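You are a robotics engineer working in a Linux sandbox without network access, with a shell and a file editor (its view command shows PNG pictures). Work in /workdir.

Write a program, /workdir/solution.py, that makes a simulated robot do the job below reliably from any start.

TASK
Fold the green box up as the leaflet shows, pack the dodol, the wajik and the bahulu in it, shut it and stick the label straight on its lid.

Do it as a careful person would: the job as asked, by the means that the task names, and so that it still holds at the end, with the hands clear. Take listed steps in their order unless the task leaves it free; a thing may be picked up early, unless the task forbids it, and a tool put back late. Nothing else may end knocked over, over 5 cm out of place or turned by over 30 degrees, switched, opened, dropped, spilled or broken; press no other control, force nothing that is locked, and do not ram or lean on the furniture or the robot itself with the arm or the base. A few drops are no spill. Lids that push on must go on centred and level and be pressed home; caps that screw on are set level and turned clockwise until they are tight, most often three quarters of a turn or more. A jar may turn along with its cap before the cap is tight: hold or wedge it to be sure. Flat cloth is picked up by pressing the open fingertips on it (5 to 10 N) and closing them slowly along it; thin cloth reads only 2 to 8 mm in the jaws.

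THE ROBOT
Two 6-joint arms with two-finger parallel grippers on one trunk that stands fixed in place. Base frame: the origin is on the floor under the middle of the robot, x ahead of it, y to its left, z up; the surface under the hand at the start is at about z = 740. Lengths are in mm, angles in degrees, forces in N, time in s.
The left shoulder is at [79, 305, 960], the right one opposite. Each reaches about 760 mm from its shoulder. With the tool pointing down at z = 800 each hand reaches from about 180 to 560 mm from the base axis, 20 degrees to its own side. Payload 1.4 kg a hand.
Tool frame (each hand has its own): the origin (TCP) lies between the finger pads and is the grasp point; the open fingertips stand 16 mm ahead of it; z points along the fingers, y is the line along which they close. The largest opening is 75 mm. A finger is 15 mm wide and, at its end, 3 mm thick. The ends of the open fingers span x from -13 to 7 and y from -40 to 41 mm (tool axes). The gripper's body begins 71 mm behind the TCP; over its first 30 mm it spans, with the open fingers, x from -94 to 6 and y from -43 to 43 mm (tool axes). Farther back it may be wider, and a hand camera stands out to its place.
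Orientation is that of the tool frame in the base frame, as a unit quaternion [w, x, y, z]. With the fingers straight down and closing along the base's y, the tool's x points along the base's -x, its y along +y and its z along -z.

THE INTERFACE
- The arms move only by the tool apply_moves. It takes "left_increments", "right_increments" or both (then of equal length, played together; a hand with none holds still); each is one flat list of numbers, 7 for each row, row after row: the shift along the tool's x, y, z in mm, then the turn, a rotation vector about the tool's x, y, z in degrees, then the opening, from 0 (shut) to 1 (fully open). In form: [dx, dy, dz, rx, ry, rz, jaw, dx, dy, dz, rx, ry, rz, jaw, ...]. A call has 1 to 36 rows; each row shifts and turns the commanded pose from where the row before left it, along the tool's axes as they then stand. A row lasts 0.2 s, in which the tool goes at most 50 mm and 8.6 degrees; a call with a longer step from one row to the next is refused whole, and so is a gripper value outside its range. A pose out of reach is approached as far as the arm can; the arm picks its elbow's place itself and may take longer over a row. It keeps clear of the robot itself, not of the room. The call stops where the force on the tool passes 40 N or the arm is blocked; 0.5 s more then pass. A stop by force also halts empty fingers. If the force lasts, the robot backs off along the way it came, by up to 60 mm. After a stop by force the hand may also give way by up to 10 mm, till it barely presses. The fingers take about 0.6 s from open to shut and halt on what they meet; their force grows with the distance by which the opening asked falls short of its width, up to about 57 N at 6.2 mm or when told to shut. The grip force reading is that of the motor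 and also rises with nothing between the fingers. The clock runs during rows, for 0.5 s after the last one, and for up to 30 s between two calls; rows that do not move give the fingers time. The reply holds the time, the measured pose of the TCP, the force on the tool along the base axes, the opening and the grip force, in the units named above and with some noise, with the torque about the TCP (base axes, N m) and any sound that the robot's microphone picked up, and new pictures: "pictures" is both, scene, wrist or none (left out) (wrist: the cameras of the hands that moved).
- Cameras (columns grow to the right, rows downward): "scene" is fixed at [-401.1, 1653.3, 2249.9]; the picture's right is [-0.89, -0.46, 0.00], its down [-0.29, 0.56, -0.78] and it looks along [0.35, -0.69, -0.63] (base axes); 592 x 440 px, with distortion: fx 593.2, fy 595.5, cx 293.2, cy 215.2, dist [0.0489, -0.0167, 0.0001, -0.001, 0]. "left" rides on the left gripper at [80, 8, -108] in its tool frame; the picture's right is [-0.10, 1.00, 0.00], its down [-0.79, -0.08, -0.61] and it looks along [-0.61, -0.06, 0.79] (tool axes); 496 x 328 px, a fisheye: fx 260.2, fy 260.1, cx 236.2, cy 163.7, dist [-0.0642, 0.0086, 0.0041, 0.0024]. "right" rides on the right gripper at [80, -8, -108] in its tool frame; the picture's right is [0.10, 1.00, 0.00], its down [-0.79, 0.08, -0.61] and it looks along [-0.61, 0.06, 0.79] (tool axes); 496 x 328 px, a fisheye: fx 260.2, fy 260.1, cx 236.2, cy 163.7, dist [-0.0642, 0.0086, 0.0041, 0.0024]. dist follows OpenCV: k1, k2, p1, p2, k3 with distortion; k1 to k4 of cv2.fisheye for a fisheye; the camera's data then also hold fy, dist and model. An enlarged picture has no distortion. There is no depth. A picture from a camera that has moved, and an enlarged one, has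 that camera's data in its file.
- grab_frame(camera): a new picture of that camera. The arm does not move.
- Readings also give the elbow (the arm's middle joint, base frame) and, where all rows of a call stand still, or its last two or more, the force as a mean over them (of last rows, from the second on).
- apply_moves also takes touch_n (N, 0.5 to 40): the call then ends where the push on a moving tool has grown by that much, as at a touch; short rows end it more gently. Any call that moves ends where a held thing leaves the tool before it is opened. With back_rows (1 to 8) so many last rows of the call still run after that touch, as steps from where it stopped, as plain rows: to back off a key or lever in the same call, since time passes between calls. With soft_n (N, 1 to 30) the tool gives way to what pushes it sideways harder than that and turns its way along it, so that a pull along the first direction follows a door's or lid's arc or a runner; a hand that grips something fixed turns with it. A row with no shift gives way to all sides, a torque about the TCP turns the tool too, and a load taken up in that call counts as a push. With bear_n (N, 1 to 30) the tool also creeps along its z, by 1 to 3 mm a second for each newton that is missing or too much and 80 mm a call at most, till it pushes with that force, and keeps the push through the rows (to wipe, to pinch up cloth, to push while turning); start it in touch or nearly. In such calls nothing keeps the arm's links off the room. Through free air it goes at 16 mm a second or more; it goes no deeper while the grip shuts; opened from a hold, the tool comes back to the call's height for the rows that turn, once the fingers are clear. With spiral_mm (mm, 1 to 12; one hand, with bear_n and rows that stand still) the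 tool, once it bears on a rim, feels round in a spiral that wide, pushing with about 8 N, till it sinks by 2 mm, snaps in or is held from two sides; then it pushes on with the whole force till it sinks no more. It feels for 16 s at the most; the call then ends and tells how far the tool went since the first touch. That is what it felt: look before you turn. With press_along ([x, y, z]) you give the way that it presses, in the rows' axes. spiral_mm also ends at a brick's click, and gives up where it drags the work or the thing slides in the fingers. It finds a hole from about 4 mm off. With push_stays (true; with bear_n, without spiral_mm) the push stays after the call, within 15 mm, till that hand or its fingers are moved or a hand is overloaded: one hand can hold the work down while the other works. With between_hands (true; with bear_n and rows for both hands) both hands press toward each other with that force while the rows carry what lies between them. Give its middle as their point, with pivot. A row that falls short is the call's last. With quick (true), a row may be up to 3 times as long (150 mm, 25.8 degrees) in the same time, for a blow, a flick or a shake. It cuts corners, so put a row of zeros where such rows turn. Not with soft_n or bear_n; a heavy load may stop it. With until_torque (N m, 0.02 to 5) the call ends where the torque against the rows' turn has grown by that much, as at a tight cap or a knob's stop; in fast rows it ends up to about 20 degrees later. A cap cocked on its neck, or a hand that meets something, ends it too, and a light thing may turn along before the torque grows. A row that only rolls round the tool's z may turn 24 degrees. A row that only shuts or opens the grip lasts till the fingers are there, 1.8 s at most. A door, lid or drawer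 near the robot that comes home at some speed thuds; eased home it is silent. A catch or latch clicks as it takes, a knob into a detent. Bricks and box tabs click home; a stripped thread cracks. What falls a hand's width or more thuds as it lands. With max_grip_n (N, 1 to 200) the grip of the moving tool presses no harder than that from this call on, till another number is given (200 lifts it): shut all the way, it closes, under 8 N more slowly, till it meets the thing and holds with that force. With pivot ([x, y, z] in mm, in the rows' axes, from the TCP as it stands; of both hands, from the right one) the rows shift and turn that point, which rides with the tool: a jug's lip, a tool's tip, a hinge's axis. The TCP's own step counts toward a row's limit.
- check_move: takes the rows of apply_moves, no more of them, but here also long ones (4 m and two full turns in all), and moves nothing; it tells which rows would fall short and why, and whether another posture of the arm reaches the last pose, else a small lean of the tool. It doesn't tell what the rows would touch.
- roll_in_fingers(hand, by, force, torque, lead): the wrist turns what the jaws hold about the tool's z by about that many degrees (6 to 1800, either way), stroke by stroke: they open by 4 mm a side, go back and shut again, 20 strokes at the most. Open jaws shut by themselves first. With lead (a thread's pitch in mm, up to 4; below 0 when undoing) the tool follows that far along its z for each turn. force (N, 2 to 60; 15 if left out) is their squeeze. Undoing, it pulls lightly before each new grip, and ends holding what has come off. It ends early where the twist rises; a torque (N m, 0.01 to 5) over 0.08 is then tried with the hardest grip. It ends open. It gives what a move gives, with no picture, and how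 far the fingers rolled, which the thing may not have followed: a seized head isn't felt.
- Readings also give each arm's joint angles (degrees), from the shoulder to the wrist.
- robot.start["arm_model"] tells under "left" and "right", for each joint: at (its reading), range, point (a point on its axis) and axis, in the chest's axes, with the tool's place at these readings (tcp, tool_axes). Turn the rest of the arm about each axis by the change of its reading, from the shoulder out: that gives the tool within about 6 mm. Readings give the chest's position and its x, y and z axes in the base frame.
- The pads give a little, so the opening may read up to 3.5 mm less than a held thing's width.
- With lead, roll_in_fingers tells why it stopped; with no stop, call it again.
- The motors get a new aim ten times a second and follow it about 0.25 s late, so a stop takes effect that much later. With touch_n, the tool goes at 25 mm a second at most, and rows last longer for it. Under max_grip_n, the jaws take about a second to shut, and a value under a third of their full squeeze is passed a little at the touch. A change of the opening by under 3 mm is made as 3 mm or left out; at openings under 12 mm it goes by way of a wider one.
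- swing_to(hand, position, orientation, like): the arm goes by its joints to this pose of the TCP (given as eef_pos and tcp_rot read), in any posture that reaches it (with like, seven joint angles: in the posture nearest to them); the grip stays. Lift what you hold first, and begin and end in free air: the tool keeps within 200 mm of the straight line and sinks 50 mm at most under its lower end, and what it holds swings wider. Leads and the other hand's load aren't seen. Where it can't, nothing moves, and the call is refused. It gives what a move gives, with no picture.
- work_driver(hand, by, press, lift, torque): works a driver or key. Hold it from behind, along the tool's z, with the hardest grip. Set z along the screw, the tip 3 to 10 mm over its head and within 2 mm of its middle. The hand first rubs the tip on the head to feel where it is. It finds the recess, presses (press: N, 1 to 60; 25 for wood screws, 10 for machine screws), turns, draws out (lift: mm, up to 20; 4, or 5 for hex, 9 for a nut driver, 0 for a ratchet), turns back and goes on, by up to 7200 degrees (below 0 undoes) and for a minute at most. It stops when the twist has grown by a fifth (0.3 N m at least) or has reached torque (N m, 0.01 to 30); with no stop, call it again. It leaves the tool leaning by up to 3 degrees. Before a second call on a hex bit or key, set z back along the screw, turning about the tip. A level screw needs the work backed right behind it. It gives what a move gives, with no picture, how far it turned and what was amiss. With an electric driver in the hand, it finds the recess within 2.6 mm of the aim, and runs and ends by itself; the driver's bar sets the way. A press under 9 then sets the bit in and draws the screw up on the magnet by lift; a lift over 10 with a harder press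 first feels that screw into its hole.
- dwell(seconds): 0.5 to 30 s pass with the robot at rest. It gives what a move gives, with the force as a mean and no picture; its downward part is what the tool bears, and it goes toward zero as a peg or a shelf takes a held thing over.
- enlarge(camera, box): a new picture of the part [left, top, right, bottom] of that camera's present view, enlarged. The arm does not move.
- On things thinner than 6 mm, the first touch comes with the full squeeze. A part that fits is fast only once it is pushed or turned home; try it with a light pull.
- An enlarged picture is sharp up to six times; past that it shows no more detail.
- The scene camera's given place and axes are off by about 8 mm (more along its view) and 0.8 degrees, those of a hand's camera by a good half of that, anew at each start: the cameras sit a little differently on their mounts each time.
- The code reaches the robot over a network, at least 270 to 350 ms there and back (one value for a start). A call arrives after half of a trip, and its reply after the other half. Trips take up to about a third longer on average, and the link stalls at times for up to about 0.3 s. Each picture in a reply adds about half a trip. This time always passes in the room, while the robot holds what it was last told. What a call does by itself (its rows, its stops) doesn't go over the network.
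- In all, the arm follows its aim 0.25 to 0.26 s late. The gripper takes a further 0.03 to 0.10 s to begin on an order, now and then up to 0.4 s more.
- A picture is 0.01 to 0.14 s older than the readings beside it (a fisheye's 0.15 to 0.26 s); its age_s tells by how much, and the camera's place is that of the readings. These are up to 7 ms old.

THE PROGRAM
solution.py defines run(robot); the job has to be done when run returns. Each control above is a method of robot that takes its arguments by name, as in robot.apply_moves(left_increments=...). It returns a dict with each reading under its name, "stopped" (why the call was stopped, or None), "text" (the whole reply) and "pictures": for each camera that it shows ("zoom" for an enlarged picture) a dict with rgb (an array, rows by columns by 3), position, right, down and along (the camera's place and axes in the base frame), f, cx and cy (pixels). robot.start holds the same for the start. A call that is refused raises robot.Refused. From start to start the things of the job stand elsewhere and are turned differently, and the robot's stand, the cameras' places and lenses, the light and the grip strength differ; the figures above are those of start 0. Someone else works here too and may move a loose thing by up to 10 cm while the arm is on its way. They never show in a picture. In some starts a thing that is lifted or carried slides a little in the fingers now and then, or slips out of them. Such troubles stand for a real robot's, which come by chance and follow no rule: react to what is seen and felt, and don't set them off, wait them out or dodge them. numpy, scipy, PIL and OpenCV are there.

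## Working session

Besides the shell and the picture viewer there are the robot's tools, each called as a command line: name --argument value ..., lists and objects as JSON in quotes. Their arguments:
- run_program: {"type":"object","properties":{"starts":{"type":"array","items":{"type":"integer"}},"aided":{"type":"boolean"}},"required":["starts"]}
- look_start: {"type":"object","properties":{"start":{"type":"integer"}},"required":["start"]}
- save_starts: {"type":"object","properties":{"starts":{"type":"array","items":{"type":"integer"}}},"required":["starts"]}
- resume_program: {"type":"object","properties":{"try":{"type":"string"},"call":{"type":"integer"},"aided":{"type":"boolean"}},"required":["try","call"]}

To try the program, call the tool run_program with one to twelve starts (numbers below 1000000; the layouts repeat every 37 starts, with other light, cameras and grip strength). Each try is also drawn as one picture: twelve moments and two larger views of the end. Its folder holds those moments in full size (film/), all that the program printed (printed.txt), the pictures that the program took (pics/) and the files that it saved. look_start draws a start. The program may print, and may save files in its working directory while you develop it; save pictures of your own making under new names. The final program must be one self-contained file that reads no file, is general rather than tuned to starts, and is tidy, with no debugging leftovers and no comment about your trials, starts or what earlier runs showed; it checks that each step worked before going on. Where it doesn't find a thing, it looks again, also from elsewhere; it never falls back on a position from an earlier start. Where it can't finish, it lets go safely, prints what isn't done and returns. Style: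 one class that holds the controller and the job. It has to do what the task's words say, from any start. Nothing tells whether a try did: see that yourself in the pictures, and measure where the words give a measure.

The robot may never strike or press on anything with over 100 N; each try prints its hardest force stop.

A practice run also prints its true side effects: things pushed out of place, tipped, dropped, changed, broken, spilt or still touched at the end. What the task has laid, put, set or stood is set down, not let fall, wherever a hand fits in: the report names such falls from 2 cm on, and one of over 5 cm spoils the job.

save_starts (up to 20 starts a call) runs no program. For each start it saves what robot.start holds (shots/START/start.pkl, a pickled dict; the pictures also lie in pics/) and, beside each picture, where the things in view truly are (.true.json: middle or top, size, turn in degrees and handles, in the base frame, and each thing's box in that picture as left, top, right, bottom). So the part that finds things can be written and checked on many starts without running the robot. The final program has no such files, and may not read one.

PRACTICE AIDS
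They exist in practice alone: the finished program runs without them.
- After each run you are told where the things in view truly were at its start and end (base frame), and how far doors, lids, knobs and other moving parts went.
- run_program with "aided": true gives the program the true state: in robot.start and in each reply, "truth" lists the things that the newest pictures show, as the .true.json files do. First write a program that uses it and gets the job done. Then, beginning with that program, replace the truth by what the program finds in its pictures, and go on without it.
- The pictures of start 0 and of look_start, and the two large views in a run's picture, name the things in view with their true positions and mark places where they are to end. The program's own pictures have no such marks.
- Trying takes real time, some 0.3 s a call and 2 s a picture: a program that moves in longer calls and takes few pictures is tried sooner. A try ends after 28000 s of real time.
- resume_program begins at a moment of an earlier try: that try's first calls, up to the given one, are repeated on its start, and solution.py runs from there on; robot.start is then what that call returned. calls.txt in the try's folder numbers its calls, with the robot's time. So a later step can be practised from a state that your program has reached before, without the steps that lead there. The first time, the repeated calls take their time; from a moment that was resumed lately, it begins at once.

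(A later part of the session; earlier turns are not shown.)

```bash
cd /workdir; cat src/30_plan.py
```

```text
    # ---------------------------------------------------------------- choosing how to do a step

    def step(self, title, run, costs, touch=(), held=False, **phases):
        """A step in the box frame. Its waypoints hold one pose for each of its variants."""
        last = dict(force=np.zeros(3), at=np.zeros(3), angles={})
        for way in sum(phases.values(), []):
            way.update({k: v for k, v in last.items() if way.get(k) is None})
            last = {k: way[k] for k in ("goal", "jaw", "force", "at", "angles")}
        ways = sum(phases.values(), [])
        ways = ways[:1] + [b for a, b in zip(ways, ways[1:]) if b["goal"] is not a["goal"] or b["jaw"] != a["jaw"]]
        s = SimpleNamespace(title=title, run=run, phases=phases, touch=touch, held=held, holders=None, variety=2 + 4 * held,
                            after={}, disturbs=(), mishaps=(), needs=(), spots=None, hold=HOLD, held_from=0,
                            goals=np.stack([way["goal"] for way in ways], 1),
                            slabs=[self.slabs(way["angles"]) for way in ways],
                            jaws=np.tile([float(way["jaw"]) for way in ways], (len(costs), 1)),
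                            forces=np.array([way["force"] for way in ways], float),
                            at=np.stack([np.broadcast_to(way["at"], (len(costs), 3)) for way in ways], 1))
        s.gaps = {h: np.min([self.gap(self.hand_balls(h, s.goals[:, k], s.jaws[:, k]), slabs, touch)
                             for k, slabs in enumerate(s.slabs)], 0) for h in HANDS}
        s.costs = {h: costs - np.minimum(s.gaps[h], 8) for h in HANDS}
        return s

    def holders(self, step):
        """The ways in which fingertips, shut or spread, can press the box to the table while a step is done."""
        if step.holders is None:
            spots = step.spots or [(x, y, 2 * HALF_CARD) for x in (-152, -120, -80, -45, -15, 15, 45, 80, 120, 152) for y in (-36, -16, 0, 16, 36)]
            grips = [(0, tilt, jaw) for tilt in (0, 14, -14, 27, -27) for jaw in (45, 70)] + [(0, 0, 0)]
            grips += [(tilt * sin(way), tilt * cos(way), 0) for tilt in (14, 27, 39) for way in range(0, 360, 45)]
            spot, roll, grip = choices(range(len(spots)), range(0, 360, 30), range(len(grips)))
            places, tilts, jaws = np.array(spots)[spot], np.array(grips)[grip] * (1, 1, 0), np.array(grips)[grip, 2]
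            at = np.c_[-6.3 * np.sign(tilts[:, 1].round()), 2.7 * np.sign(tilts[:, 0].round()), 0 * jaws]
            goals, on_top = placed(spin(Z, roll) @ spin(Y, 180) @ spin(tilts, -1.0), places, at), places[:, 2] > WALL
            span = abs(goals[:, :2, 1]) * jaws[:, None] / 2
            left, right = (86 if any(h + " outer" in slabs for slabs in step.slabs) else 155 for h in HANDS)
            good = ((places[:, :2] - span > (-left, -47)) & (places[:, :2] + span < (right, 47))).all(1)
            gaps = np.where(jaws == 0 if step.spots else good, 99.0, 0)
            slabs = {(name, slab[0].round().tobytes()): slab for s in step.slabs[::2] for name, slab in s.items()}
            for key in list(slabs)[::-1]:
                k = np.flatnonzero(gaps > 2)
                balls = self.hand_balls("left", shift(Z * 12 * on_top[k, None]) @ goals[k], jaws[k])
                gaps[k] = np.minimum(gaps[k], self.gap(balls, {key: slabs[key]}))
            good = gaps > 2
            costs = norm(tilts) / 5 * (1 + 2 * on_top) + 4 * on_top + abs(places[:, 1]) / 14 - np.minimum(gaps, 8)
            step.holders = SimpleNamespace(
                variety=8, touch=(), goals=np.stack([shift(0, 0, 40) @ goals, goals], 1)[good],
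                slabs=[step.slabs[0], slabs], jaws=np.c_[jaws, jaws][good], forces=np.array([0 * Z, -step.hold * Z]),
                at=np.stack([at, at], 1)[good], gaps=dict.fromkeys(HANDS, gaps[good]), costs=dict.fromkeys(HANDS, costs[good]))
        return step.holders

    def variants(self, step, h, place, margin, count, bias=None):
        """Some of the variants of a step that a hand can do with the box at a place, the best first."""
        index = np.flatnonzero(step.gaps[h] > 0)
        for keys in ([0], [len(step.forces) // 2, -1], slice(None)):
            if not len(index):
                return []
            q, spare = self.motor_angles(h, place @ step.goals[index][:, keys])
            good = (spare.min(1) > 2 + margin / 2) & (abs(np.diff(q, axis=1)).max((1, 2), initial=0) < 200)
            index, q, spare = index[good], q[good], spare[good].min(1)
        costs = step.costs[h][index] - np.minimum(spare, 10)
        ranks = costs + self.random.uniform(0, step.variety, len(costs))
        if bias is not None:
            ranks += bias[index]
        order, found = np.argsort(ranks), []
        for part in np.split(order, range(count, len(order), count))[:4]:
            if len(found) >= count / 2 or not len(part):
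                break
            push = self.torques(self.arms[h], q[part], step.forces @ place[:3, :3].T, step.at[index[part]])
            body = self.body(h, q[part], step.jaws[index[part]], push)
            room = self.room(body, step.touch).min(1)
            arm = carry(inv(place), body[:, :, 1, len(self.hand):])
            for k, slabs in enumerate(step.slabs):
                for frame, low, high in slabs.values():
                    room = np.minimum(room, box_distance(carry(inv(frame), arm[:, k]), low, high).min(1) - 42)
            found += [SimpleNamespace(step=step, hand=h, index=index[v], body=body[i], holder=None,
                                      cost=costs[v] - min(room[i], 15)) for i, v in enumerate(part) if room[i] > margin]
        return sorted(found, key=lambda job: job.cost)

    def arrange(self, step, place, margin=0):
        """The best way to do a step with the box at a place, or None. One of the steps that it needs must be possible too."""
        jobs = []
        for h in HANDS:
            found = self.variants(step, h, place, margin, 12)[:12]
            if found and step.held:
                spots = self.holders(step).goals[:, 1]
                twists = np.array([abs(np.cross(step.goals[job.index, :, :3, 3] - spots[:, None, :3, 3], step.forces)[..., 2]).max(1)
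                                   for job in found])
                twists = np.maximum(twists - 3 * step.holders.jaws[:, 0] + 3 * abs(spots[:, 1, 3]) * (spots[:, 2, 3] < 20), 0)
                twists = twists / 25 + 199 * (twists > TWIST)
                middle = np.mean([job.body[:, 1, len(self.fingers):len(self.hand)] for job in found], (0, 1, 2))
                away = np.minimum(norm(carry(place @ spots, (-30, 0, -130)) - middle), 260)
                holders = [holder for bias in (twists.min(0) - away / 8, -away / 4)
                           for holder in self.variants(step.holders, OTHER[h], place, margin, 24, bias)[:24]]
                if not holders:
                    continue
                bodies = np.array([holder.body[1] for holder in holders])[:, None]
                for job, twist in zip(found, twists):
                    gaps = self.apart(job.body[step.held_from::3], bodies).min(1)
                    costs = (np.array([holder.cost + twist[holder.index] for holder in holders])
                             - np.minimum(gaps, 15) + 199 * (gaps < margin))
                    job.holder, job.cost = holders[costs.argmin()], job.cost + costs.min()
                found = [job for job in found if job.cost < 110 and self.apart(job.body[step.held_from:, None], job.holder.body[:2]).min() > margin]
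            jobs += found
        if jobs and step.needs and not any(self.arrange(later, place, margin + 3) for later in step.needs):
            return None
        return min(jobs, key=lambda job: job.cost, default=None)

    def prospects(self, step, places):
        """For many places of the box, the reach that the arms have to spare for a step at best."""
        best = np.full(len(places), -99.0)
        for h in HANDS:
            index = self.random.permutation(np.flatnonzero(step.gaps[h] > 0))[:30]
            k, v = choices(range(len(places)), index)
            spare, count = np.full(len(k), 99.0), len(step.forces)
            for key in (count * 2 // 3, 0, count // 2, count - 1):
                if len(k):
                    goals = places[k] @ step.goals[v, key]
                    trunk = box_distance(carry(goals, self.hand[-8:, :3]), *PLATE).min(-1) - 45
                    spare = np.min([spare, self.motor_angles(h, goals)[1], trunk], 0)
                    k, v, spare = k[spare > 4], v[spare > 4], spare[spare > 4]
            np.maximum.at(best, k, spare)
        return np.minimum(best, np.max([self.prospects(later, places) for later in step.needs], 0)) if step.needs else best

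    # ---------------------------------------------------------------- doing a step

    def approach(self, job):
        job.place, job.slip, job.holding = self.box, np.eye(4), False
        self.reach(job.hand, self.box @ job.step.goals[job.index, 0], job.step.jaws[job.index, 0], job.body)

    def begin(self, job):
        """Brings a hand to its step, with a last look at the box from where it is done."""
        h, planned, angles = job.hand, self.box, dict(self.angles)
        self.approach(job)
        view = self.shoot(h)
        fit = self.look(h, view=view)
        job.place = self.eye(view) @ inv(fit.eye) if fit else self.box
        if (norm(carry(job.place, self.edges.points) - carry(planned, self.edges.points)).max() > 25
                or any(abs(self.angles[name] - angles[name]) > 10 for name in job.step.after)):
            raise Snag("the box is not as it was")
        self.touched = True

    def hold(self, job):
        """Presses the box to the table with the other hand, which may pinch a panel for that."""
        holder = job.holder
        holder.above, goal = self.box @ holder.step.goals[holder.index, :2]
        self.travel(holder.hand, holder.above, holder.step.jaws[holder.index, 0])
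        ways = ([goal, to(rows=2), to(jaw=0, rows=4)] if holder.step.touch else
                [shift(0, 0, 7) @ goal, to(goal, force=-3 * Z, at=holder.step.at[holder.index, 1], rows=2)])
        self.move({holder.hand: ways + [to(force=-job.step.hold * Z, rows=2)]}, 15, max_grip_n=200)
        job.holding = True

    def play(self, job, phase, **options):
        """Does one phase of a step. The holder pushes back, and a pinching hand keeps the box from turning about it."""
        ways = [dict(way, goal=job.place @ way["goal"][job.index] @ job.slip, force=job.place[:3, :3] @ way["force"],
                     at=np.broadcast_to(way["at"], (len(way["goal"]), 3))[job.index]) for way in job.step.phases[phase]]
        plans = {job.hand: ways}
        if job.holding:
            spot = self.arms[job.holder.hand].goal[:3, 3]
            for way in ways if "pinch" in job.step.phases else ():
                way["twist"] = 0.75 * np.cross(spot - way["goal"][:3, 3], way["force"])[2]
            plans[job.holder.hand] = [to(force=-job.step.hold * Z - row[1][:3] * (0.5, 0.5, 0))
                                      for row in self.expand(job.hand, ways, 14)]
        self.move(plans, 14, **options)

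    def bend(self, job):
        """Plays the phases that bend creases, holding where told, and lets go."""
        for phase, seconds in job.step.holds.items():
            self.play(job, phase)
            if seconds:
                self.settle(job.hand, within=2.5)
                self.wait(seconds)
        self.play(job, "leave")
        self.end(job)

    def end(self, job):
        if job.holding:
            holder = job.holder
            self.move({holder.hand: [to(force=0 * Z, rows=2), to(jaw=holder.step.jaws[holder.index, 0], rows=2), holder.above]}, 20)

    def recover(self, snag):
        """Lets go after a step that went wrong and draws both hands back."""
        print("trying again:", snag)
        for h in HANDS:
            with suppress(Snag):
                if not self.arms[h].load:
                    self.move({h: to(force=0 * Z, jaw=max(self.width(h), 30), rows=3)}, max_grip_n=200)
                    self.resync(h)
        for h in sorted(HANDS, key=lambda h: -self.arms[h].goal[2, 3]):
            a, other = self.arms[h], self.stance(OTHER[h])
            if a.load or (self.gap(self.stance(h)[1], self.box_slabs()) > 25 and a.goal[2, 3] > TABLE + 50):
                continue
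            aside = unit((a.goal - self.arms[OTHER[h]].goal)[:3, 3] * (1, 1, 0))
            ways = np.array([a.goal @ shift(0, 0, -50), shift(0, 0, 45) @ a.goal @ shift(0, 0, -30), shift(0, 0, 60) @ a.goal,
                             shift(aside * 25 + Z * 55) @ a.goal])
            q, spare = self.motor_angles(h, ways)
            body = self.body(h, q, a.jaw)
            spare = np.min([spare, self.apart(body, other), self.room(body), 0 * spare], 0)
            with suppress(Snag):
                self.move({h: ways[spare.argmax()]}, 12)
        self.touched = True

    # ---------------------------------------------------------------- moving the box

    def box_room(self, places):
        """What the box has to spare from each thing about it and from the table's edge, at these places."""
        poses = np.array(list(self.folded().values()))[self.edges.panel]
        points = (poses[:, :3, :3] @ self.edges.points[..., None])[..., 0] + poses[:, :3, 3]
        points = points[np.unique((points / 24).round(), axis=0, return_index=True)[1]]
        points = points[norm(np.maximum(abs(points[:, :2] - (0, 40)) - (70, 60), 0)) > 0].astype(np.float32)
        gaps = [box_distance(carry((inv(frame) @ places).astype(np.float32), points), *np.float32([low, high])).min(-1) - 12
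                for frame, low, high in (*self.obstacles.values(), (np.eye(4), *PLATE))]
        floor = carry(places, np.c_[self.panels["floor"].outline, np.zeros(4)])
        weight = carry(places, points.mean(0))[..., 0]
        return np.stack([*gaps, floor[..., 0].min(-1) - self.table_edge - 5, weight - self.table_edge - 80], -1)

    def slide_map(self):
        """A grid of places for the box, how far it has to slide to each, and each one's predecessor on the way."""
        middle = np.array([0, 50 * cos(min(self.angles["back"], 90)), 0])
        x, y, yaw = *carry(self.box, middle)[:2], heading(self.box)
        axes = (x + 20 * np.arange(-((x - 200) // 20), 1 + max(540 - x, 0) // 20),
                y + 20 * np.arange(-(max(y + 180, 0) // 20), 1 + max(180 - y, 0) // 20), yaw + 8.0 * np.arange(-16, 17))
        grid = np.stack(choices(*axes), -1)
        places, start = planar(*grid.T) @ shift(-middle), norm(grid - (x, y, yaw)).argmin()
        room = np.vstack([self.box_room(part) for part in np.array_split(places, 12)])
        free = np.flatnonzero((room >= np.minimum(room[start] - 2, 0)).all(1))
        room = room[free].min(1)
        i, j = cKDTree(grid[free] / (20, 20, 8)).query_pairs(1.8, output_type="ndarray").T
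        lengths = norm((grid[free[i]] - grid[free[j]]) * (1, 1, 2)) * (1 + np.clip(12 - room[i], 0, 30) / 12)
        far, before = dijkstra(coo_matrix((lengths, (i, j)), (len(free),) * 2), False, np.searchsorted(free, start), True)
        return places[free], far + 3 * np.clip(15 - room, 0, 30), before

    def slide_job(self, grips, way):
        """The best of some grips with which a hand can take the box along a way, or along most of it."""
        jobs = []
        for job in grips:
            h, grip = job.hand, job.step.goals[job.index, -2]
            q, spare = self.motor_angles(h, np.stack([way, shift(0, 0, 55) @ way]) @ grip)
            body = self.body(h, q[0], 40)
            jumps = abs(np.diff(q[0], axis=0, prepend=q[0, :1])).max(1)
            count = np.cumprod((spare.min(0) > 3) & (jumps < 100) & (self.room(body) > 0)).sum()
            if count > 1:
                jobs.append(SimpleNamespace(**{**vars(job), "body": np.concatenate([job.body, body[:count]]), "way": way[:count]}))
                if count == len(way):
                    break
        return max(jobs, key=lambda job: len(job.way), default=None)

    def shift_for(self, steps):
        """A job that slides the box to where some of these steps can be done, or toward such a place."""
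        grips = sorted((job for step in self.handles() for h in HANDS for job in self.variants(step, h, self.box, 0, 30)),
                       key=lambda job: job.cost)
        if not grips:
            return None
        places, far, before = self.slide_map()
        some = np.flatnonzero(np.isfinite(far) & (before >= 0))
        some = some[np.argsort(self.random.exponential(1, len(some)) * (far[some] + 100) ** 2)[:260]]
        if not len(some):
            return None
        spare = np.array([self.prospects(step, places[some]) for step in steps])
        aims = np.array([next(iter(step.after), step.title) for step in steps])
        worth = sum(np.where(spare[aims == aim].max(0) > 4, 120 + 4 * np.minimum(spare[aims == aim].max(0), 20), 0) for aim in set(aims))
        jobs, tries = [], 0
        for k in np.argsort(far[some] - worth):
            hopeful = [step for step, margin in zip(steps, spare[:, k]) if margin > 4]
            tries += len(hopeful)
            if any(self.arrange(step, places[some[k]], 5) for step in hopeful):
                path = [some[k]]
                while before[path[0]] >= 0:
                    path.insert(0, before[path[0]])
                job = self.slide_job(grips, places[path])
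                if job and len(job.way) == len(path):
                    return job
                jobs += [(len(path) - 1.3 * len(job.way), job)] if job else []
            if len(jobs) > 5 or tries > 150:
                break
        return min(jobs, key=lambda pair: pair[0])[1] if jobs else None

    def slide(self, job):
        self.begin(job)
        self.pinch(job)
        grip = job.step.phases["pinch"][-1]["goal"][job.index] @ job.slip
        self.move({job.hand: [to(place @ grip, force=-1.5 * Z) for place in job.way[1:]] + [to(rows=2)]}, 16)
        job.place = job.way[-1]
        self.box_places.append(np.r_[job.place[:2, 3], heading(job.place)])
        self.adjust()
        self.play(job, "leave")
```

```bash
cd /workdir; cat src/40_fold.py
```

```text
    # ---------------------------------------------------------------- folding

    @staticmethod
    def set_by(rest, angle, seconds=0):
        """Where a crease rests after it has been held at an angle."""
        slack = YIELD * np.exp(-seconds / CREEP)
        return min(rest, SET_SHARE * (angle + slack)) if angle < -slack else max(rest, SET_SHARE * (angle - slack))

    def moment(self, name, angle, rest=None):
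        """The moment (N mm) that holds a crease at an angle."""
        return CREASE * self.panels[name].length * (angle - self.set_by(self.angles[name] if rest is None else rest, angle))

    def flap_angle(self, name):
        return self.angles[name] + (self.angles[name.replace("inner", "top")] if "inner" in name else 0)

    @staticmethod
    def flap_at(name, angle):
        """The crease angles that turn a flap. An inner wall turns about two creases."""
        top = angle ** 3 / 180 ** 2 / 2
        return {name: angle - top, name.replace("inner", "top"): top} if "inner" in name else {name: angle}

    def ears(self, name):
        return [child for child, panel in self.panels.items() if panel.parent == name and "ear" in child]

    def kin(self, name):
        """The panels that fingers may touch when they take a flap."""
        return [name, self.panels[name].parent, *(ear for ear in self.ears(name) if self.angles[ear] < 20)]

    def lever_step(self, name, top):
        """One finger presses on a flat flap's crease, the other takes its edge, and the hand tips it up."""
        panel, (length, spots) = self.panels[name], FLAPS[name]
        spot, flip, lean = choices(spots, (1, -1), (0, 8, -8))
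        crease, x = panel.hinge + panel.axis * spot[:, None] + Z * HALF_CARD, panel.axis * flip[:, None]
        turns = aimed(-Z * cos(lean[:, None]) + x * sin(lean[:, None]), x)
        outward = np.sign(turns[:, :, 1] @ panel.way)
        rest = max(self.flap_angle(name), 0)
        depth = length * sin(rest)

        def on(angle, along, up=0, jaw=None, share=1.0, **more):
            heel = along * (np.exp(1j * np.radians(angle)) if along > 0 else 1)
            span = length * np.exp(1j * np.radians(angle)) - heel
            jaw = jaw or np.sqrt(abs(span) ** 2 - depth ** 2)
            tilt = np.degrees(np.angle(span) - np.arcsin(depth / abs(span))) - 3
            at = np.c_[-6.3 * np.sign(lean), -outward * jaw / 2, 0 * lean]
            goal = placed(spin(panel.axis, tilt) @ turns, crease + panel.way * heel.real + Z * (heel.imag + up), at)
            return to(goal, jaw=jaw, at=at * (1, share, 1), angles={name: angle}, **more)

        start, share = length * cos(rest) + 6.5 - OPEN, self.random.uniform(0.5, 0.75)
        lift = [on(rest + top * t, min(start + 2.5, -3) * (1 - t)) for t in np.linspace(0, 1, 7)[1:]]
        step = self.step(
            "lever " + name, self.lever, abs(lean) / 1.5, self.kin(name),
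            above=[on(rest, start, 50, OPEN)], near=[on(rest, start, 9, OPEN)],
            press=[on(rest, start, 0, OPEN, 0.2, force=-3 * Z, rows=2), to(rows=2),
                   on(rest, start, 0, OPEN, share, force=-LEVER_PRESS * Z, rows=2), on(rest, start + 2.5, share=share, rows=4)],
            lift=lift, leave=[on(rest + top, -6, 0, OPEN, force=0 * Z, rows=2), on(rest + top / 2, -8, 8, OPEN), on(rest + 8, start, 60, OPEN)])
        step.phases["lift"] = [dict(way, jaw=0) for way in [dict(step.phases["press"][-1], rows=2), *lift]]
        step.seconds = 8
        step.after, step.disturbs = {name: self.set_by(rest, rest + top, step.seconds)}, self.ears(name)
        return step

    def lever(self, job):
        self.begin(job)
        self.play(job, "near")
        self.settle(job.hand)
        self.play(job, "press", max_grip_n=200)
        self.play(job, "lift", max_grip_n=self.random.uniform(9, 12.5))
        self.wait(job.step.seconds)
        self.play(job, "leave", max_grip_n=200)

    def pinch_ways(self, name, spots, leans, angle=90.0, depth=30.0, held=False):
        """Waypoints that close a hand on a raised flap and stand it at an angle; the grip on it; the costs."""
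        panel, rest = self.panels[name], self.flap_angle(name)
        length = FLAPS[name][0]
        spot, flip, lean = choices(spots, (1, -1), leans)
        x = panel.axis * flip[:, None]
        turns = aimed(-panel.way * cos(lean[:, None]) + x * sin(lean[:, None]), x)
        outward = -np.sign(turns[:, 2, 1])
        frame = self.folded(self.flap_at(name, angle))[name]

        def at_edge(a, deep, jaw, clear=0, **more):
            edge = carry(self.folded(self.flap_at(name, a))[name], panel.hinge + panel.way * length + panel.axis * spot[:, None])
            at = np.c_[-6.3 * np.sign(lean), outward * (jaw / 2 - clear), 0 * lean]
            goal = placed(frame[:3, :3] @ turns, edge - frame[:3, :3] @ panel.way * deep, at)
            low = 2 - goal[:, 2, 3] + abs(goal[:, 2, 1]) * jaw / 2 + abs(goal[:, 2, 0]) * 6.3
            return to(goal @ shift(np.outer(np.maximum(low, 0) / goal[:, 2, 2].clip(max=-0.3), Z)), jaw=jaw,
                      angles=self.flap_at(name, a), **more)

        if rest < angle - 22:
            depth = min(depth, length * sin(rest))
            stages = np.linspace(rest, angle, 2 + int((angle - rest) / 11))
            spans = depth / np.tan(np.radians(stages + 90 - angle))
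            wide = min(spans[0] + 28, OPEN)
            ways = [at_edge(rest, deep, wide, 12) for deep in (-22, depth)]
            ways += [at_edge(a, depth, np.clip(span + 4, 14, wide - 8), -1.5, force=-PINCH_PRESS * Z, rows=2) for a, span in zip(stages, spans)]
        else:
            slant = depth * np.tan(np.radians(min(rest - angle, 55)))
            ways = [at_edge(rest, deep, 36 + abs(slant), 18 + max(slant, 0)) for deep in (-22, depth)]
        ways += [to(rows=2), at_edge(angle, depth, 0, rows=3), to(force=-PINCH_PRESS * Z * (not held), rows=2)]
        return ways, inv(frame) @ ways[-2]["goal"], abs(lean) / 5 + abs(angle - 90) / 8

    def pinch(self, job):
        h, thick = job.hand, 5 + 8 * ("outer" in job.step.title)
        self.play(job, "pinch", max_grip_n=200)
        for _ in range(2):
            if self.width(h) > thick:
                self.await_jaws(h)
            if self.width(h) > thick:
                self.move({h: to(jaw=self.width(h) + 8, rows=3)})
                self.settle(h, times=1)
                self.move({h: to(jaw=0, rows=5)})
        if not 0.8 < self.width(h) < thick + 3:
            raise Snag("the flap is not in the fingers")
        planned = self.arms[job.hand].goal
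        off = self.where(job.hand)[:3, 3] - planned[:3, 3]
        job.place, job.slip = shift(off * (1, 1, 0)) @ job.place, shift(planned[2, :3] * off[2])

    def letting_go(self, name, grip, angles):
        frame = self.folded(angles)[name]
        along = frame[:3, :3] @ self.panels[name].way
        return [to(frame @ grip, jaw=0, angles=angles, force=0 * Z), to(jaw=34, rows=2), to(shift(along * 55) @ frame @ grip)]

    def fold_step(self, name, peak, seconds, angle):
        """A hand pinches a raised flap and bends it over, against the table."""
        ways, grip, costs = self.pinch_ways(name, FLAPS[name][1], (0, 15, -15, 30, -30, 42, -42), angle)
        rest = self.set_by(self.flap_angle(name), peak - 15 * ("inner" in name), seconds)

        def at(a):
            angles = self.flap_at(name, a)
            frame = self.folded(angles)[name]
            moment = self.moment(name, angles[name]) * (a > rest)
            hinge = carry(inv(grip), self.panels[name].hinge + self.panels[name].axis * (grip[:, :3, 3] @ self.panels[name].axis)[:, None, None])
            lever = (inv(frame @ grip)[:, :3, :3] @ self.panels[name].way) * -moment / PINCH_PRESS
            return to(frame @ grip, jaw=0, angles=angles, force=-PINCH_PRESS * Z, at=hinge[:, 0] + lever)

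        loose = max(min(angle, rest + 35), rest)
        step = self.step(
            f"fold {name} from {angle} to {peak}", self.fold, costs, self.kin(name), above=ways[:1], pinch=ways[1:],
            over=[at(a) for a in np.linspace(angle, peak, 2 + int((peak - angle) / 14))[1:]],
            back=[at(a) for a in np.linspace(peak, loose, 2 + int((peak - loose) / 20))[1:]],
            leave=self.letting_go(name, grip, self.flap_at(name, loose)))
        step.seconds, step.after = seconds, self.flap_at(name, rest)
        step.disturbs = self.ears(name)
        return step

    def fold(self, job):
        self.begin(job)
        self.pinch(job)
        self.play(job, "over")
        if job.step.seconds:
            self.settle(job.hand, times=1, within=4)
            self.wait(job.step.seconds)
        self.play(job, "back")
        self.play(job, "leave")

    def handles(self):
        """Grips on the standing flaps, by which the box can be slid."""
        steps, flat = [], self.angles["back"] < 70
        for name, cost in (("front", 0), *((h + " inner", 12 * flat) for h in HANDS), ("tuck", 24)):
            rest = self.flap_angle(name)
            if rest < 13 or self.folded()[self.panels[name].line[-2 - ("inner" in name)]][2, 2] < cos(12):
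                continue
            for angle in (56, 64) if rest < 30 or cost else (90, 70) if rest < 70 else (90,):
                ways, grip, costs = self.pinch_ways(name, FLAPS[name][1], (0, 17, -17, 32, -32), angle)
                steps.append(self.step("slide by " + name, self.slide, costs + cost + 14 * (rest < 30), self.kin(name), above=ways[:1],
                                       pinch=ways[1:], leave=self.letting_go(name, grip, self.flap_at(name, angle))))
                steps[-1].after = self.flap_at(name, self.set_by(rest, angle, 6))
        return steps + [self.wall_handle(side) for side in HANDS if self.flap_angle(side + " inner") > 170]

    def wall_handle(self, side, press=PINCH_PRESS):
        y, flip, lean = choices((0, -14, -28), (1, -1), (0, 17, -17, 32, -32))
        x = Y * flip[:, None]
        goals = pose(aimed(-Z * cos(lean[:, None]) + x * sin(lean[:, None]), x), np.c_[0 * y - 95 * SIDE[side], y, 0 * y + 42])
        return self.step(f"slide by {side} outer", self.slide, abs(lean) / 5 + abs(y) / 12, self.side_wall(side),
                         above=[to(shift(0, 0, 48) @ goals, jaw=36)],
                         pinch=[to(goals, force=-press * Z * (press > PINCH_PRESS)), to(rows=2), to(jaw=0, rows=3), to(force=-press * Z, rows=2)],
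                         leave=[to(force=0 * Z), to(jaw=34, rows=2), to(shift(0, 0, 55) @ goals)])

    def steadied(self, step, side):
        """Has the other hand hold the box by the far side wall during a step, if that wall stands."""
        if self.flap_angle(OTHER[side] + " inner") > 165:
            step.holders, step.hold = self.wall_handle(OTHER[side], PINCH_HOLD), PINCH_HOLD
        return step

    def side_wall(self, side):
        return [name for name in self.panels if side in name and "wing" not in name]

    def against(self, name, angles, turns, points):
        """Poses in which shut fingers lie against the outer face of a panel, and how far they had to give way."""
        panel, frame = self.panels[name], self.folded(angles)[name]
        goals = pose(turns, carry(frame, points))
        balls, radii = carry(inv(frame) @ goals, self.fingers[:, :3]), self.fingers[:, 3]
        inside = (balls[..., :2] @ panel.normals.T < panel.limits + radii[:, None]).all(-1)
        depth = np.where(inside, balls[..., 2] + radii, 0).max(-1)
        goals = shift(-frame[:3, 2] * depth[:, None]) @ goals
        goals[:, 2, 3] = np.maximum(goals[:, 2, 3], 8)
        return goals, depth

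    def push_step(self, name, peak, seconds):
        """Shut fingers push a standing flap over, while the other hand holds the box."""
        panel, rest = self.panels[name], self.angles[name]
        if "ear" in name:
            radius, spots = 40, (82 * np.sign(panel.outline[0, 1]) * panel.axis[1],)
        else:
            radius, spots = FLAPS[name][0] - 16, FLAPS[name][1]
        turns, tilts = uprights((14, 28, 40, 50))
        k, spot, follow = choices(range(len(turns)), spots, (0, 0.4, 0.8) if "ear" in name else (0,))
        axis = self.folded()[name][:3, :3] @ panel.axis
        points = (panel.hinge + panel.way * radius + panel.axis * spot[:, None]) * (1, 1, 0)
        after = self.set_by(rest, peak, seconds)
        depths = []

        def at(a, clear=0, up=0, share=None):
            angles = {name: a, "back": self.angles["back"] + 6 * cos(a) * (panel.parent == "back" and share is None and not clear)}
            goals, depth = self.against(name, angles, spin(axis, follow * (a - peak)) @ turns[k], points)
            normal = self.folded(angles)[name][:3, 2]
            depths.append(depth)
            force = self.moment(name, a) if share is None else self.moment(name, peak) * share
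            return to(shift(-unit(normal * (1, 1, 0.01)) * clear) @ goals @ shift(0, 0, -up), jaw=0, angles=angles, force=normal * force / radius)

        start, angles = [at(rest, 18, 55), at(rest, 14)], np.linspace(rest, peak, 10)
        over = [at(a) for a in angles]
        step = self.step(
            "push " + name, self.push, tilts[k] / 5 + np.max(depths, 0) / 3, (name,), True, above=start[:1],
            over=start[1:] + over,
            leave=[at(after + (peak - after) * t, share=t) for t in (0.66, 0.33, 0)] + [at(after - 4, 8, share=0), at(after - 4, 8, 65, 0)])
        step.holds, step.after = dict(over=seconds), {name: after}
        step.disturbs = [panel.parent, name.split()[0] + " wing"] if "ear" in name else ()
        return step

    def back_step(self, meet):
        """Shut fingers push the back wall over from behind. Until they meet it at an angle, the hand brushes the lid along."""
        panel, rest, peak = self.panels["back"], self.angles["back"], 146
        turns, tilts = uprights((14, 26, 38))
        k, spot = choices(range(len(turns)), (0, 32, -32, 60, -60, 80, -80))
        points = panel.hinge * Y + 48 * Y + X * spot[:, None]
        after, meet = self.set_by(rest, peak, WALL_TIME), max(meet, rest)

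        def at(a, share):
            angles = {"back": a, "lid": self.angles["lid"] + max(a - 115, 0) / 6}
            force = self.folded(angles)["back"][:3, 2] * self.moment("back", peak) * share / 30
            return to(self.against("back", angles, turns[k], points)[0], jaw=0, angles=angles, force=force)

        first = at(meet, 0)["goal"]
        balls, radii = self.hand_balls("left", first, 0), self.radii[:len(self.hand)]
        behind = np.minimum(balls[..., 2] / np.tan(np.radians(rest)), 168 * cos(rest) + 58 * max(cos(rest + self.angles["tuck"]), 0))
        clear = shift(np.outer((FLOOR_Y + behind + (radii + 14) / sin(rest) - balls[..., 1]).max(1), Y)) @ first
        above = to(shift(0, 45 * cos(rest), 45) @ clear, jaw=0, force=0 * Z)
        step = self.step(
            "push back", self.push, tilts[k] / 8 + abs(spot) / 30, ("back", "lid"), True, above=[above],
            over=[to(clear)] + [at(a, (a - 55) / (peak - 55)) for a in np.linspace(meet, peak, 5)],
            leave=[at(a, (a - after) / (peak - after)) for a in np.linspace(peak, meet, 3)[1:]]
            + [to(clear, force=0 * Z, angles={}), dict(above, angles={})])
        step.holds, step.after, step.disturbs = dict(over=WALL_TIME), {"back": after}, ["lid", *self.ears("back")]
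        step.hold = 18.0
        return step

    def push(self, job):
        self.begin(job)
        self.hold(job)
        self.bend(job)

    def linked(self, name, grip, angles, rests, press=0.0):
        """A waypoint for a hand that holds a panel and bends the parallel creases that lead to it."""
        frames, axis = self.folded(angles), self.panels[name].axis
        rests.update({k: self.set_by(rest, angles[k]) for k, rest in rests.items()})
        hinges = np.array([carry(frames[k], self.panels[k].hinge) for k in rests])
        moments = np.array([self.moment(k, angles[k], rest) for k, rest in rests.items()])
        levers, goal = np.cross(axis, hinges[-1] - hinges), frames[name] @ grip
        force = np.linalg.solve(levers.T @ levers + 150 * np.eye(3), levers.T @ (moments - moments[-1]) - 150 * press * Z)
        point = hinges[-1] + np.cross(force, axis) * moments[-1] / max(force @ force, 4) + axis * (goal[:, :3, 3] @ axis)[:, None]
        return to(goal, jaw=0, angles=angles, force=force, at=carry(inv(goal), point[:, None])[:, 0])

    def lift_step(self, slope, peak, last):
        """A hand takes the tuck and draws lid and back wall up by it, like one taut strut."""
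        back, lid = self.angles["back"], self.angles["lid"]
        slope = max(slope, back + lid + self.angles["tuck"] - 10)
        ways, grip, costs = self.pinch_ways("tuck", (0, 28, -28, 52, -52), (0, 14, -14, 28, -28, 40, -40), slope - back - lid, 34, True)

        def at(a, pull):
            angles = {"back": a, "lid": lid + (a - back) / 11 * (pull > 1)}
            angles["tuck"] = np.interp(a, (back, back + 45, peak), (slope, slope + 14, last)) - a - angles["lid"]
            frame = self.folded(angles)["lid"][:3, :3]
            force = frame @ (0, pull * min(a / 60, 1), self.moment("back", a) / 200 * (pull > 1) + 0.2)
            return to(self.folded(angles)["tuck"] @ grip, jaw=0, angles=angles, force=force)

        rest = self.set_by(back, peak)
        leave = [at(a, 1) for a in np.linspace(peak, rest + 8, 4)[1:]]
        step = self.step("lift the lid", self.bend_by_pinch, costs, ("tuck",), True, above=ways[:1], pinch=ways[1:],
                         over=[at(a, 2.5) for a in np.linspace(back, peak, 10)[1:]],
                         leave=leave + self.letting_go("tuck", grip, leave[-1]["angles"]))
        step.holds, step.after, step.disturbs = dict(over=0), {"back": rest - 12}, ["lid", "tuck", *self.ears("back")]
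        return step

    def bend_by_pinch(self, job):
        self.begin(job)
        self.hold(job)
        self.pinch(job)
        self.bend(job)

    def raise_step(self, side, slope):
        """A hand pinches an inner wall and stands its outer wall up."""
        name, outer = side + " inner", side + " outer"
        ways, grip, costs = self.pinch_ways(name, (0, 22, -22), (0, 15, -15, 28, -28, 40, -40))
        fold = self.flap_angle(name)

        def at(a, top):
            return {outer: a, **self.flap_at(name, top - a)}

        rests = {k: self.angles[k] for k in (outer, name)}
        over = [self.linked(name, grip, at(92 * t, 90 + (slope - 90) * t), rests, PINCH_PRESS) for t in np.linspace(0, 1, 8)[1:]]
        rest = self.set_by(0, 92, 4)
        step = self.step(
            "raise " + side, self.bend_by_pinch, costs + (120 - slope) / 3, (name,), True, above=ways[:1], pinch=ways[1:],
            over=over, leave=self.letting_go(name, grip, at(rest + 4, min(rest + fold, slope))))
        step.holds, step.after = dict(over=4), {outer: rest}
        return self.steadied(step, side)

    def roll_step(self, side):
        """One finger rolls the inner wall in and the other backs the outer wall. The hand then leans
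        along the wall till its palm bears on the wall's top, and presses the tabs home."""
        name, outer = side + " inner", side + " outer"
        panel, fold, start = self.panels[name], self.flap_angle(name), self.angles[outer]
        spot, lean, tilt, low = choices((0, 16), (20, 30, 40), (25, 15), (49, 54))

        def leaning(a):
            return aimed(-Z * cos(a[:, None]) + Y * sin(a[:, None]), -Y)

        def at(a, bent, radius, jaw, share, force, clear=0, up=0, **more):
            angles = {outer: a, **self.flap_at(name, bent)}
            frame = self.folded(angles)[name]
            point = carry(frame, panel.hinge * X + panel.way * radius + Y * spot[:, None])
            tip = np.array([6.3, -SIDE[side] * (jaw / 2 + 2.7 * (a + bent < 170)), 0])
            goal = placed(spin(panel.axis, -tilt * share) @ leaning(lean), point + panel.way * clear + Z * up, tip)
            return to(goal, jaw=jaw, angles=angles, at=tip, force=frame[:3, 2] * force * 0.4 * (1 if jaw > 50 else Z), **more)

        def palm(up, jaw, force, **more):
            goal = placed(leaning(low), panel.way * 95 - 32 * Y + Z * (WALL + 5 + up), PALM)
            return to(goal, jaw=jaw, angles={outer: 0, **self.flap_at(name, 0), "front": 90}, at=PALM, force=(0.28 * Y - Z) * force, **more)

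        step = self.step(
            "roll " + side, self.roll, abs(lean - 30) / 4 + (25 - tilt) / 3, self.side_wall(side), True,
            above=[at(start, fold, 38, 66, 1, 0, 14, 45)],
            over=[at(start, fold, 38, 66, 1, 0, 14), at((start + 80) / 2, fold + 8, 38, 66, 1, 1.5), at(80, max(fold + 16, 60), 38, 66, 1, 2.5),
                  at(85, max(fold + 20, 80), 38, 66, 1, 4), at(88, 100, 38, 66, 1, 5)],
            down=[at(90, 104, 38, 46, 1, 5, rows=3), at(90, 120, 38, 43, 0.6, 5, rows=2), at(90, 136, 40, 37, 0.3, 5, rows=2),
                  at(90, 152, 40, 28, 0, 5, rows=2), at(90, 166, 44, 20, 0, 4, rows=2), to(jaw=0, rows=4)],
            lean=[at(90, 174, 46, 18, 0, 2, rows=3), palm(8, 18, 0, rows=4), to(jaw=0, rows=6)],
            press=[palm(8, 14, 0, rows=3), palm(0, 14, 4, rows=2), palm(0, 14, RIDGE_PRESS, rows=5)],
            leave=[palm(0, 14, 0, rows=4), palm(4, 30, 0, rows=2), palm(75, 30, 0)])
        step.after = {outer: 90, **self.flap_at(name, 180)}
        step.mishaps = [{outer: 51, side + " top": top, name: 72} for top in (12, 35, 50)]
        return self.steadied(step, side)

    def roll(self, job):
        self.begin(job)
        self.hold(job)
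        for phase in ("over", "down", "lean", "press", "leave"):
            self.play(job, phase, max_grip_n=200)
        self.end(job)

    def flap_steps(self, name, enough, peak=0, seconds=0):
        """The steps, each with its rank, that bring a flap nearer to standing."""
        angle = self.flap_angle(name)
        if angle > enough:
            return []
        if angle < 13:
            return [(rank, self.lever_step, name, top) for rank, top in ((2, 48), (4, 38), (12, 28))]
        if angle < 38:
            return [(rank, self.fold_step, name, top, seconds * (top == peak), start)
                    for rank, start, top in ((0, 56, peak), (0.5, 56, 95), (2, 66, peak), (2.5, 66, 100), (9, 84, 95))]
        return [(0, self.fold_step, name, peak, seconds, start) for start in (90, 72)] + [(1, self.push_step, name, peak, seconds)]

    def side_steps(self, side):
        """The steps, each with its rank, that bring a side wall on once its ears are in."""
        if self.angles[side + " outer"] > 40:
            return [(0, self.roll_step, side)] * int(self.flap_angle(side + " inner") < 170)
        return self.flap_steps(side + " inner", 35, 112) or [(0, self.raise_step, side, slope) for slope in (120, 100)]

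    def folding_steps(self):
        """The steps that can come next, each with its rank. There are none once the tray stands."""
        a, steps = self.angles, []
        flat = [side for side in HANDS if a[side + " outer"] < 20]
        if a["back"] < 13:
            steps = [step for name in ("left inner", "right inner", "tuck") for step in self.flap_steps(name, 13)]
            steps += self.flap_steps("front", 78, 142, WALL_TIME)
        if len(flat) == 2:
            if not steps and a["back"] < 32:
                steps = [(0, self.lift_step, 56, 120, 116), (1, self.lift_step, 56, 113, 104), (3, self.lift_step, 64, 113, 104)]
            if not steps and a["back"] < 74 and max(a[ear] for ear in self.ears("back")) < 25:
                steps = [(0, self.back_step, 104), (3, self.back_step, 117)]
            if not steps and max(a[ear] for ear in self.ears("front")) < 25:
                steps = self.flap_steps("front", 76, 142, WALL_TIME)
        ears = [[f"{side} {end} ear" for end in ("back", "front") if a[f"{side} {end} ear"] < 57] for side in flat]
        steps = steps or [(rank, self.push_step, names[0], peak, 10) for names in ears if names for rank, peak in ((0, 126), (1, 112))]
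        begun = [side for side in HANDS if 35 < self.flap_angle(side + " inner") < 170 and side not in flat]
        steps = steps or [step for side in begun or HANDS for step in self.side_steps(side)]
        return [(rank, make(*args)) for rank, make, *args in steps]

    def advance(self, steps, move=False):
        """Does the best of some steps that can be done. Where there is no good one, or if told to, it moves the box."""
        ranked = sorted(((rank + 3 * self.failures.get(step.title, 0), step) for rank, step in steps), key=lambda s: s[0])

        def first(steps):
            return next(filter(None, (self.arrange(step, self.box) for step in steps if not move)), None)

        safe = self.box_room(self.box[None])[0, -2:].min() > -20
        job = (safe and first(step for rank, step in ranked if rank < 10) or self.shift_for([step for rank, step in steps if rank < 10])
               or first(step for rank, step in ranked))
        if not job:
            raise Snag("no step can be done with the box where it is")
        before = dict(self.angles)
        try:
            job.step.run(job)
        except Snag as snag:
            self.recover(snag)
        self.inspect(job.hand, job.step.after, job.step.disturbs, job.step.mishaps)
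        if hasattr(job, "way"):
            self.failures = {}
        elif all(abs(self.angles[name] - before[name]) < 3 for name in job.step.after):
            self.failures[job.step.title] = self.failures.get(job.step.title, 0) + 1

    def fold_tray(self):
        steps = self.folding_steps()
        if steps:
            self.advance(steps)
        return not steps
```

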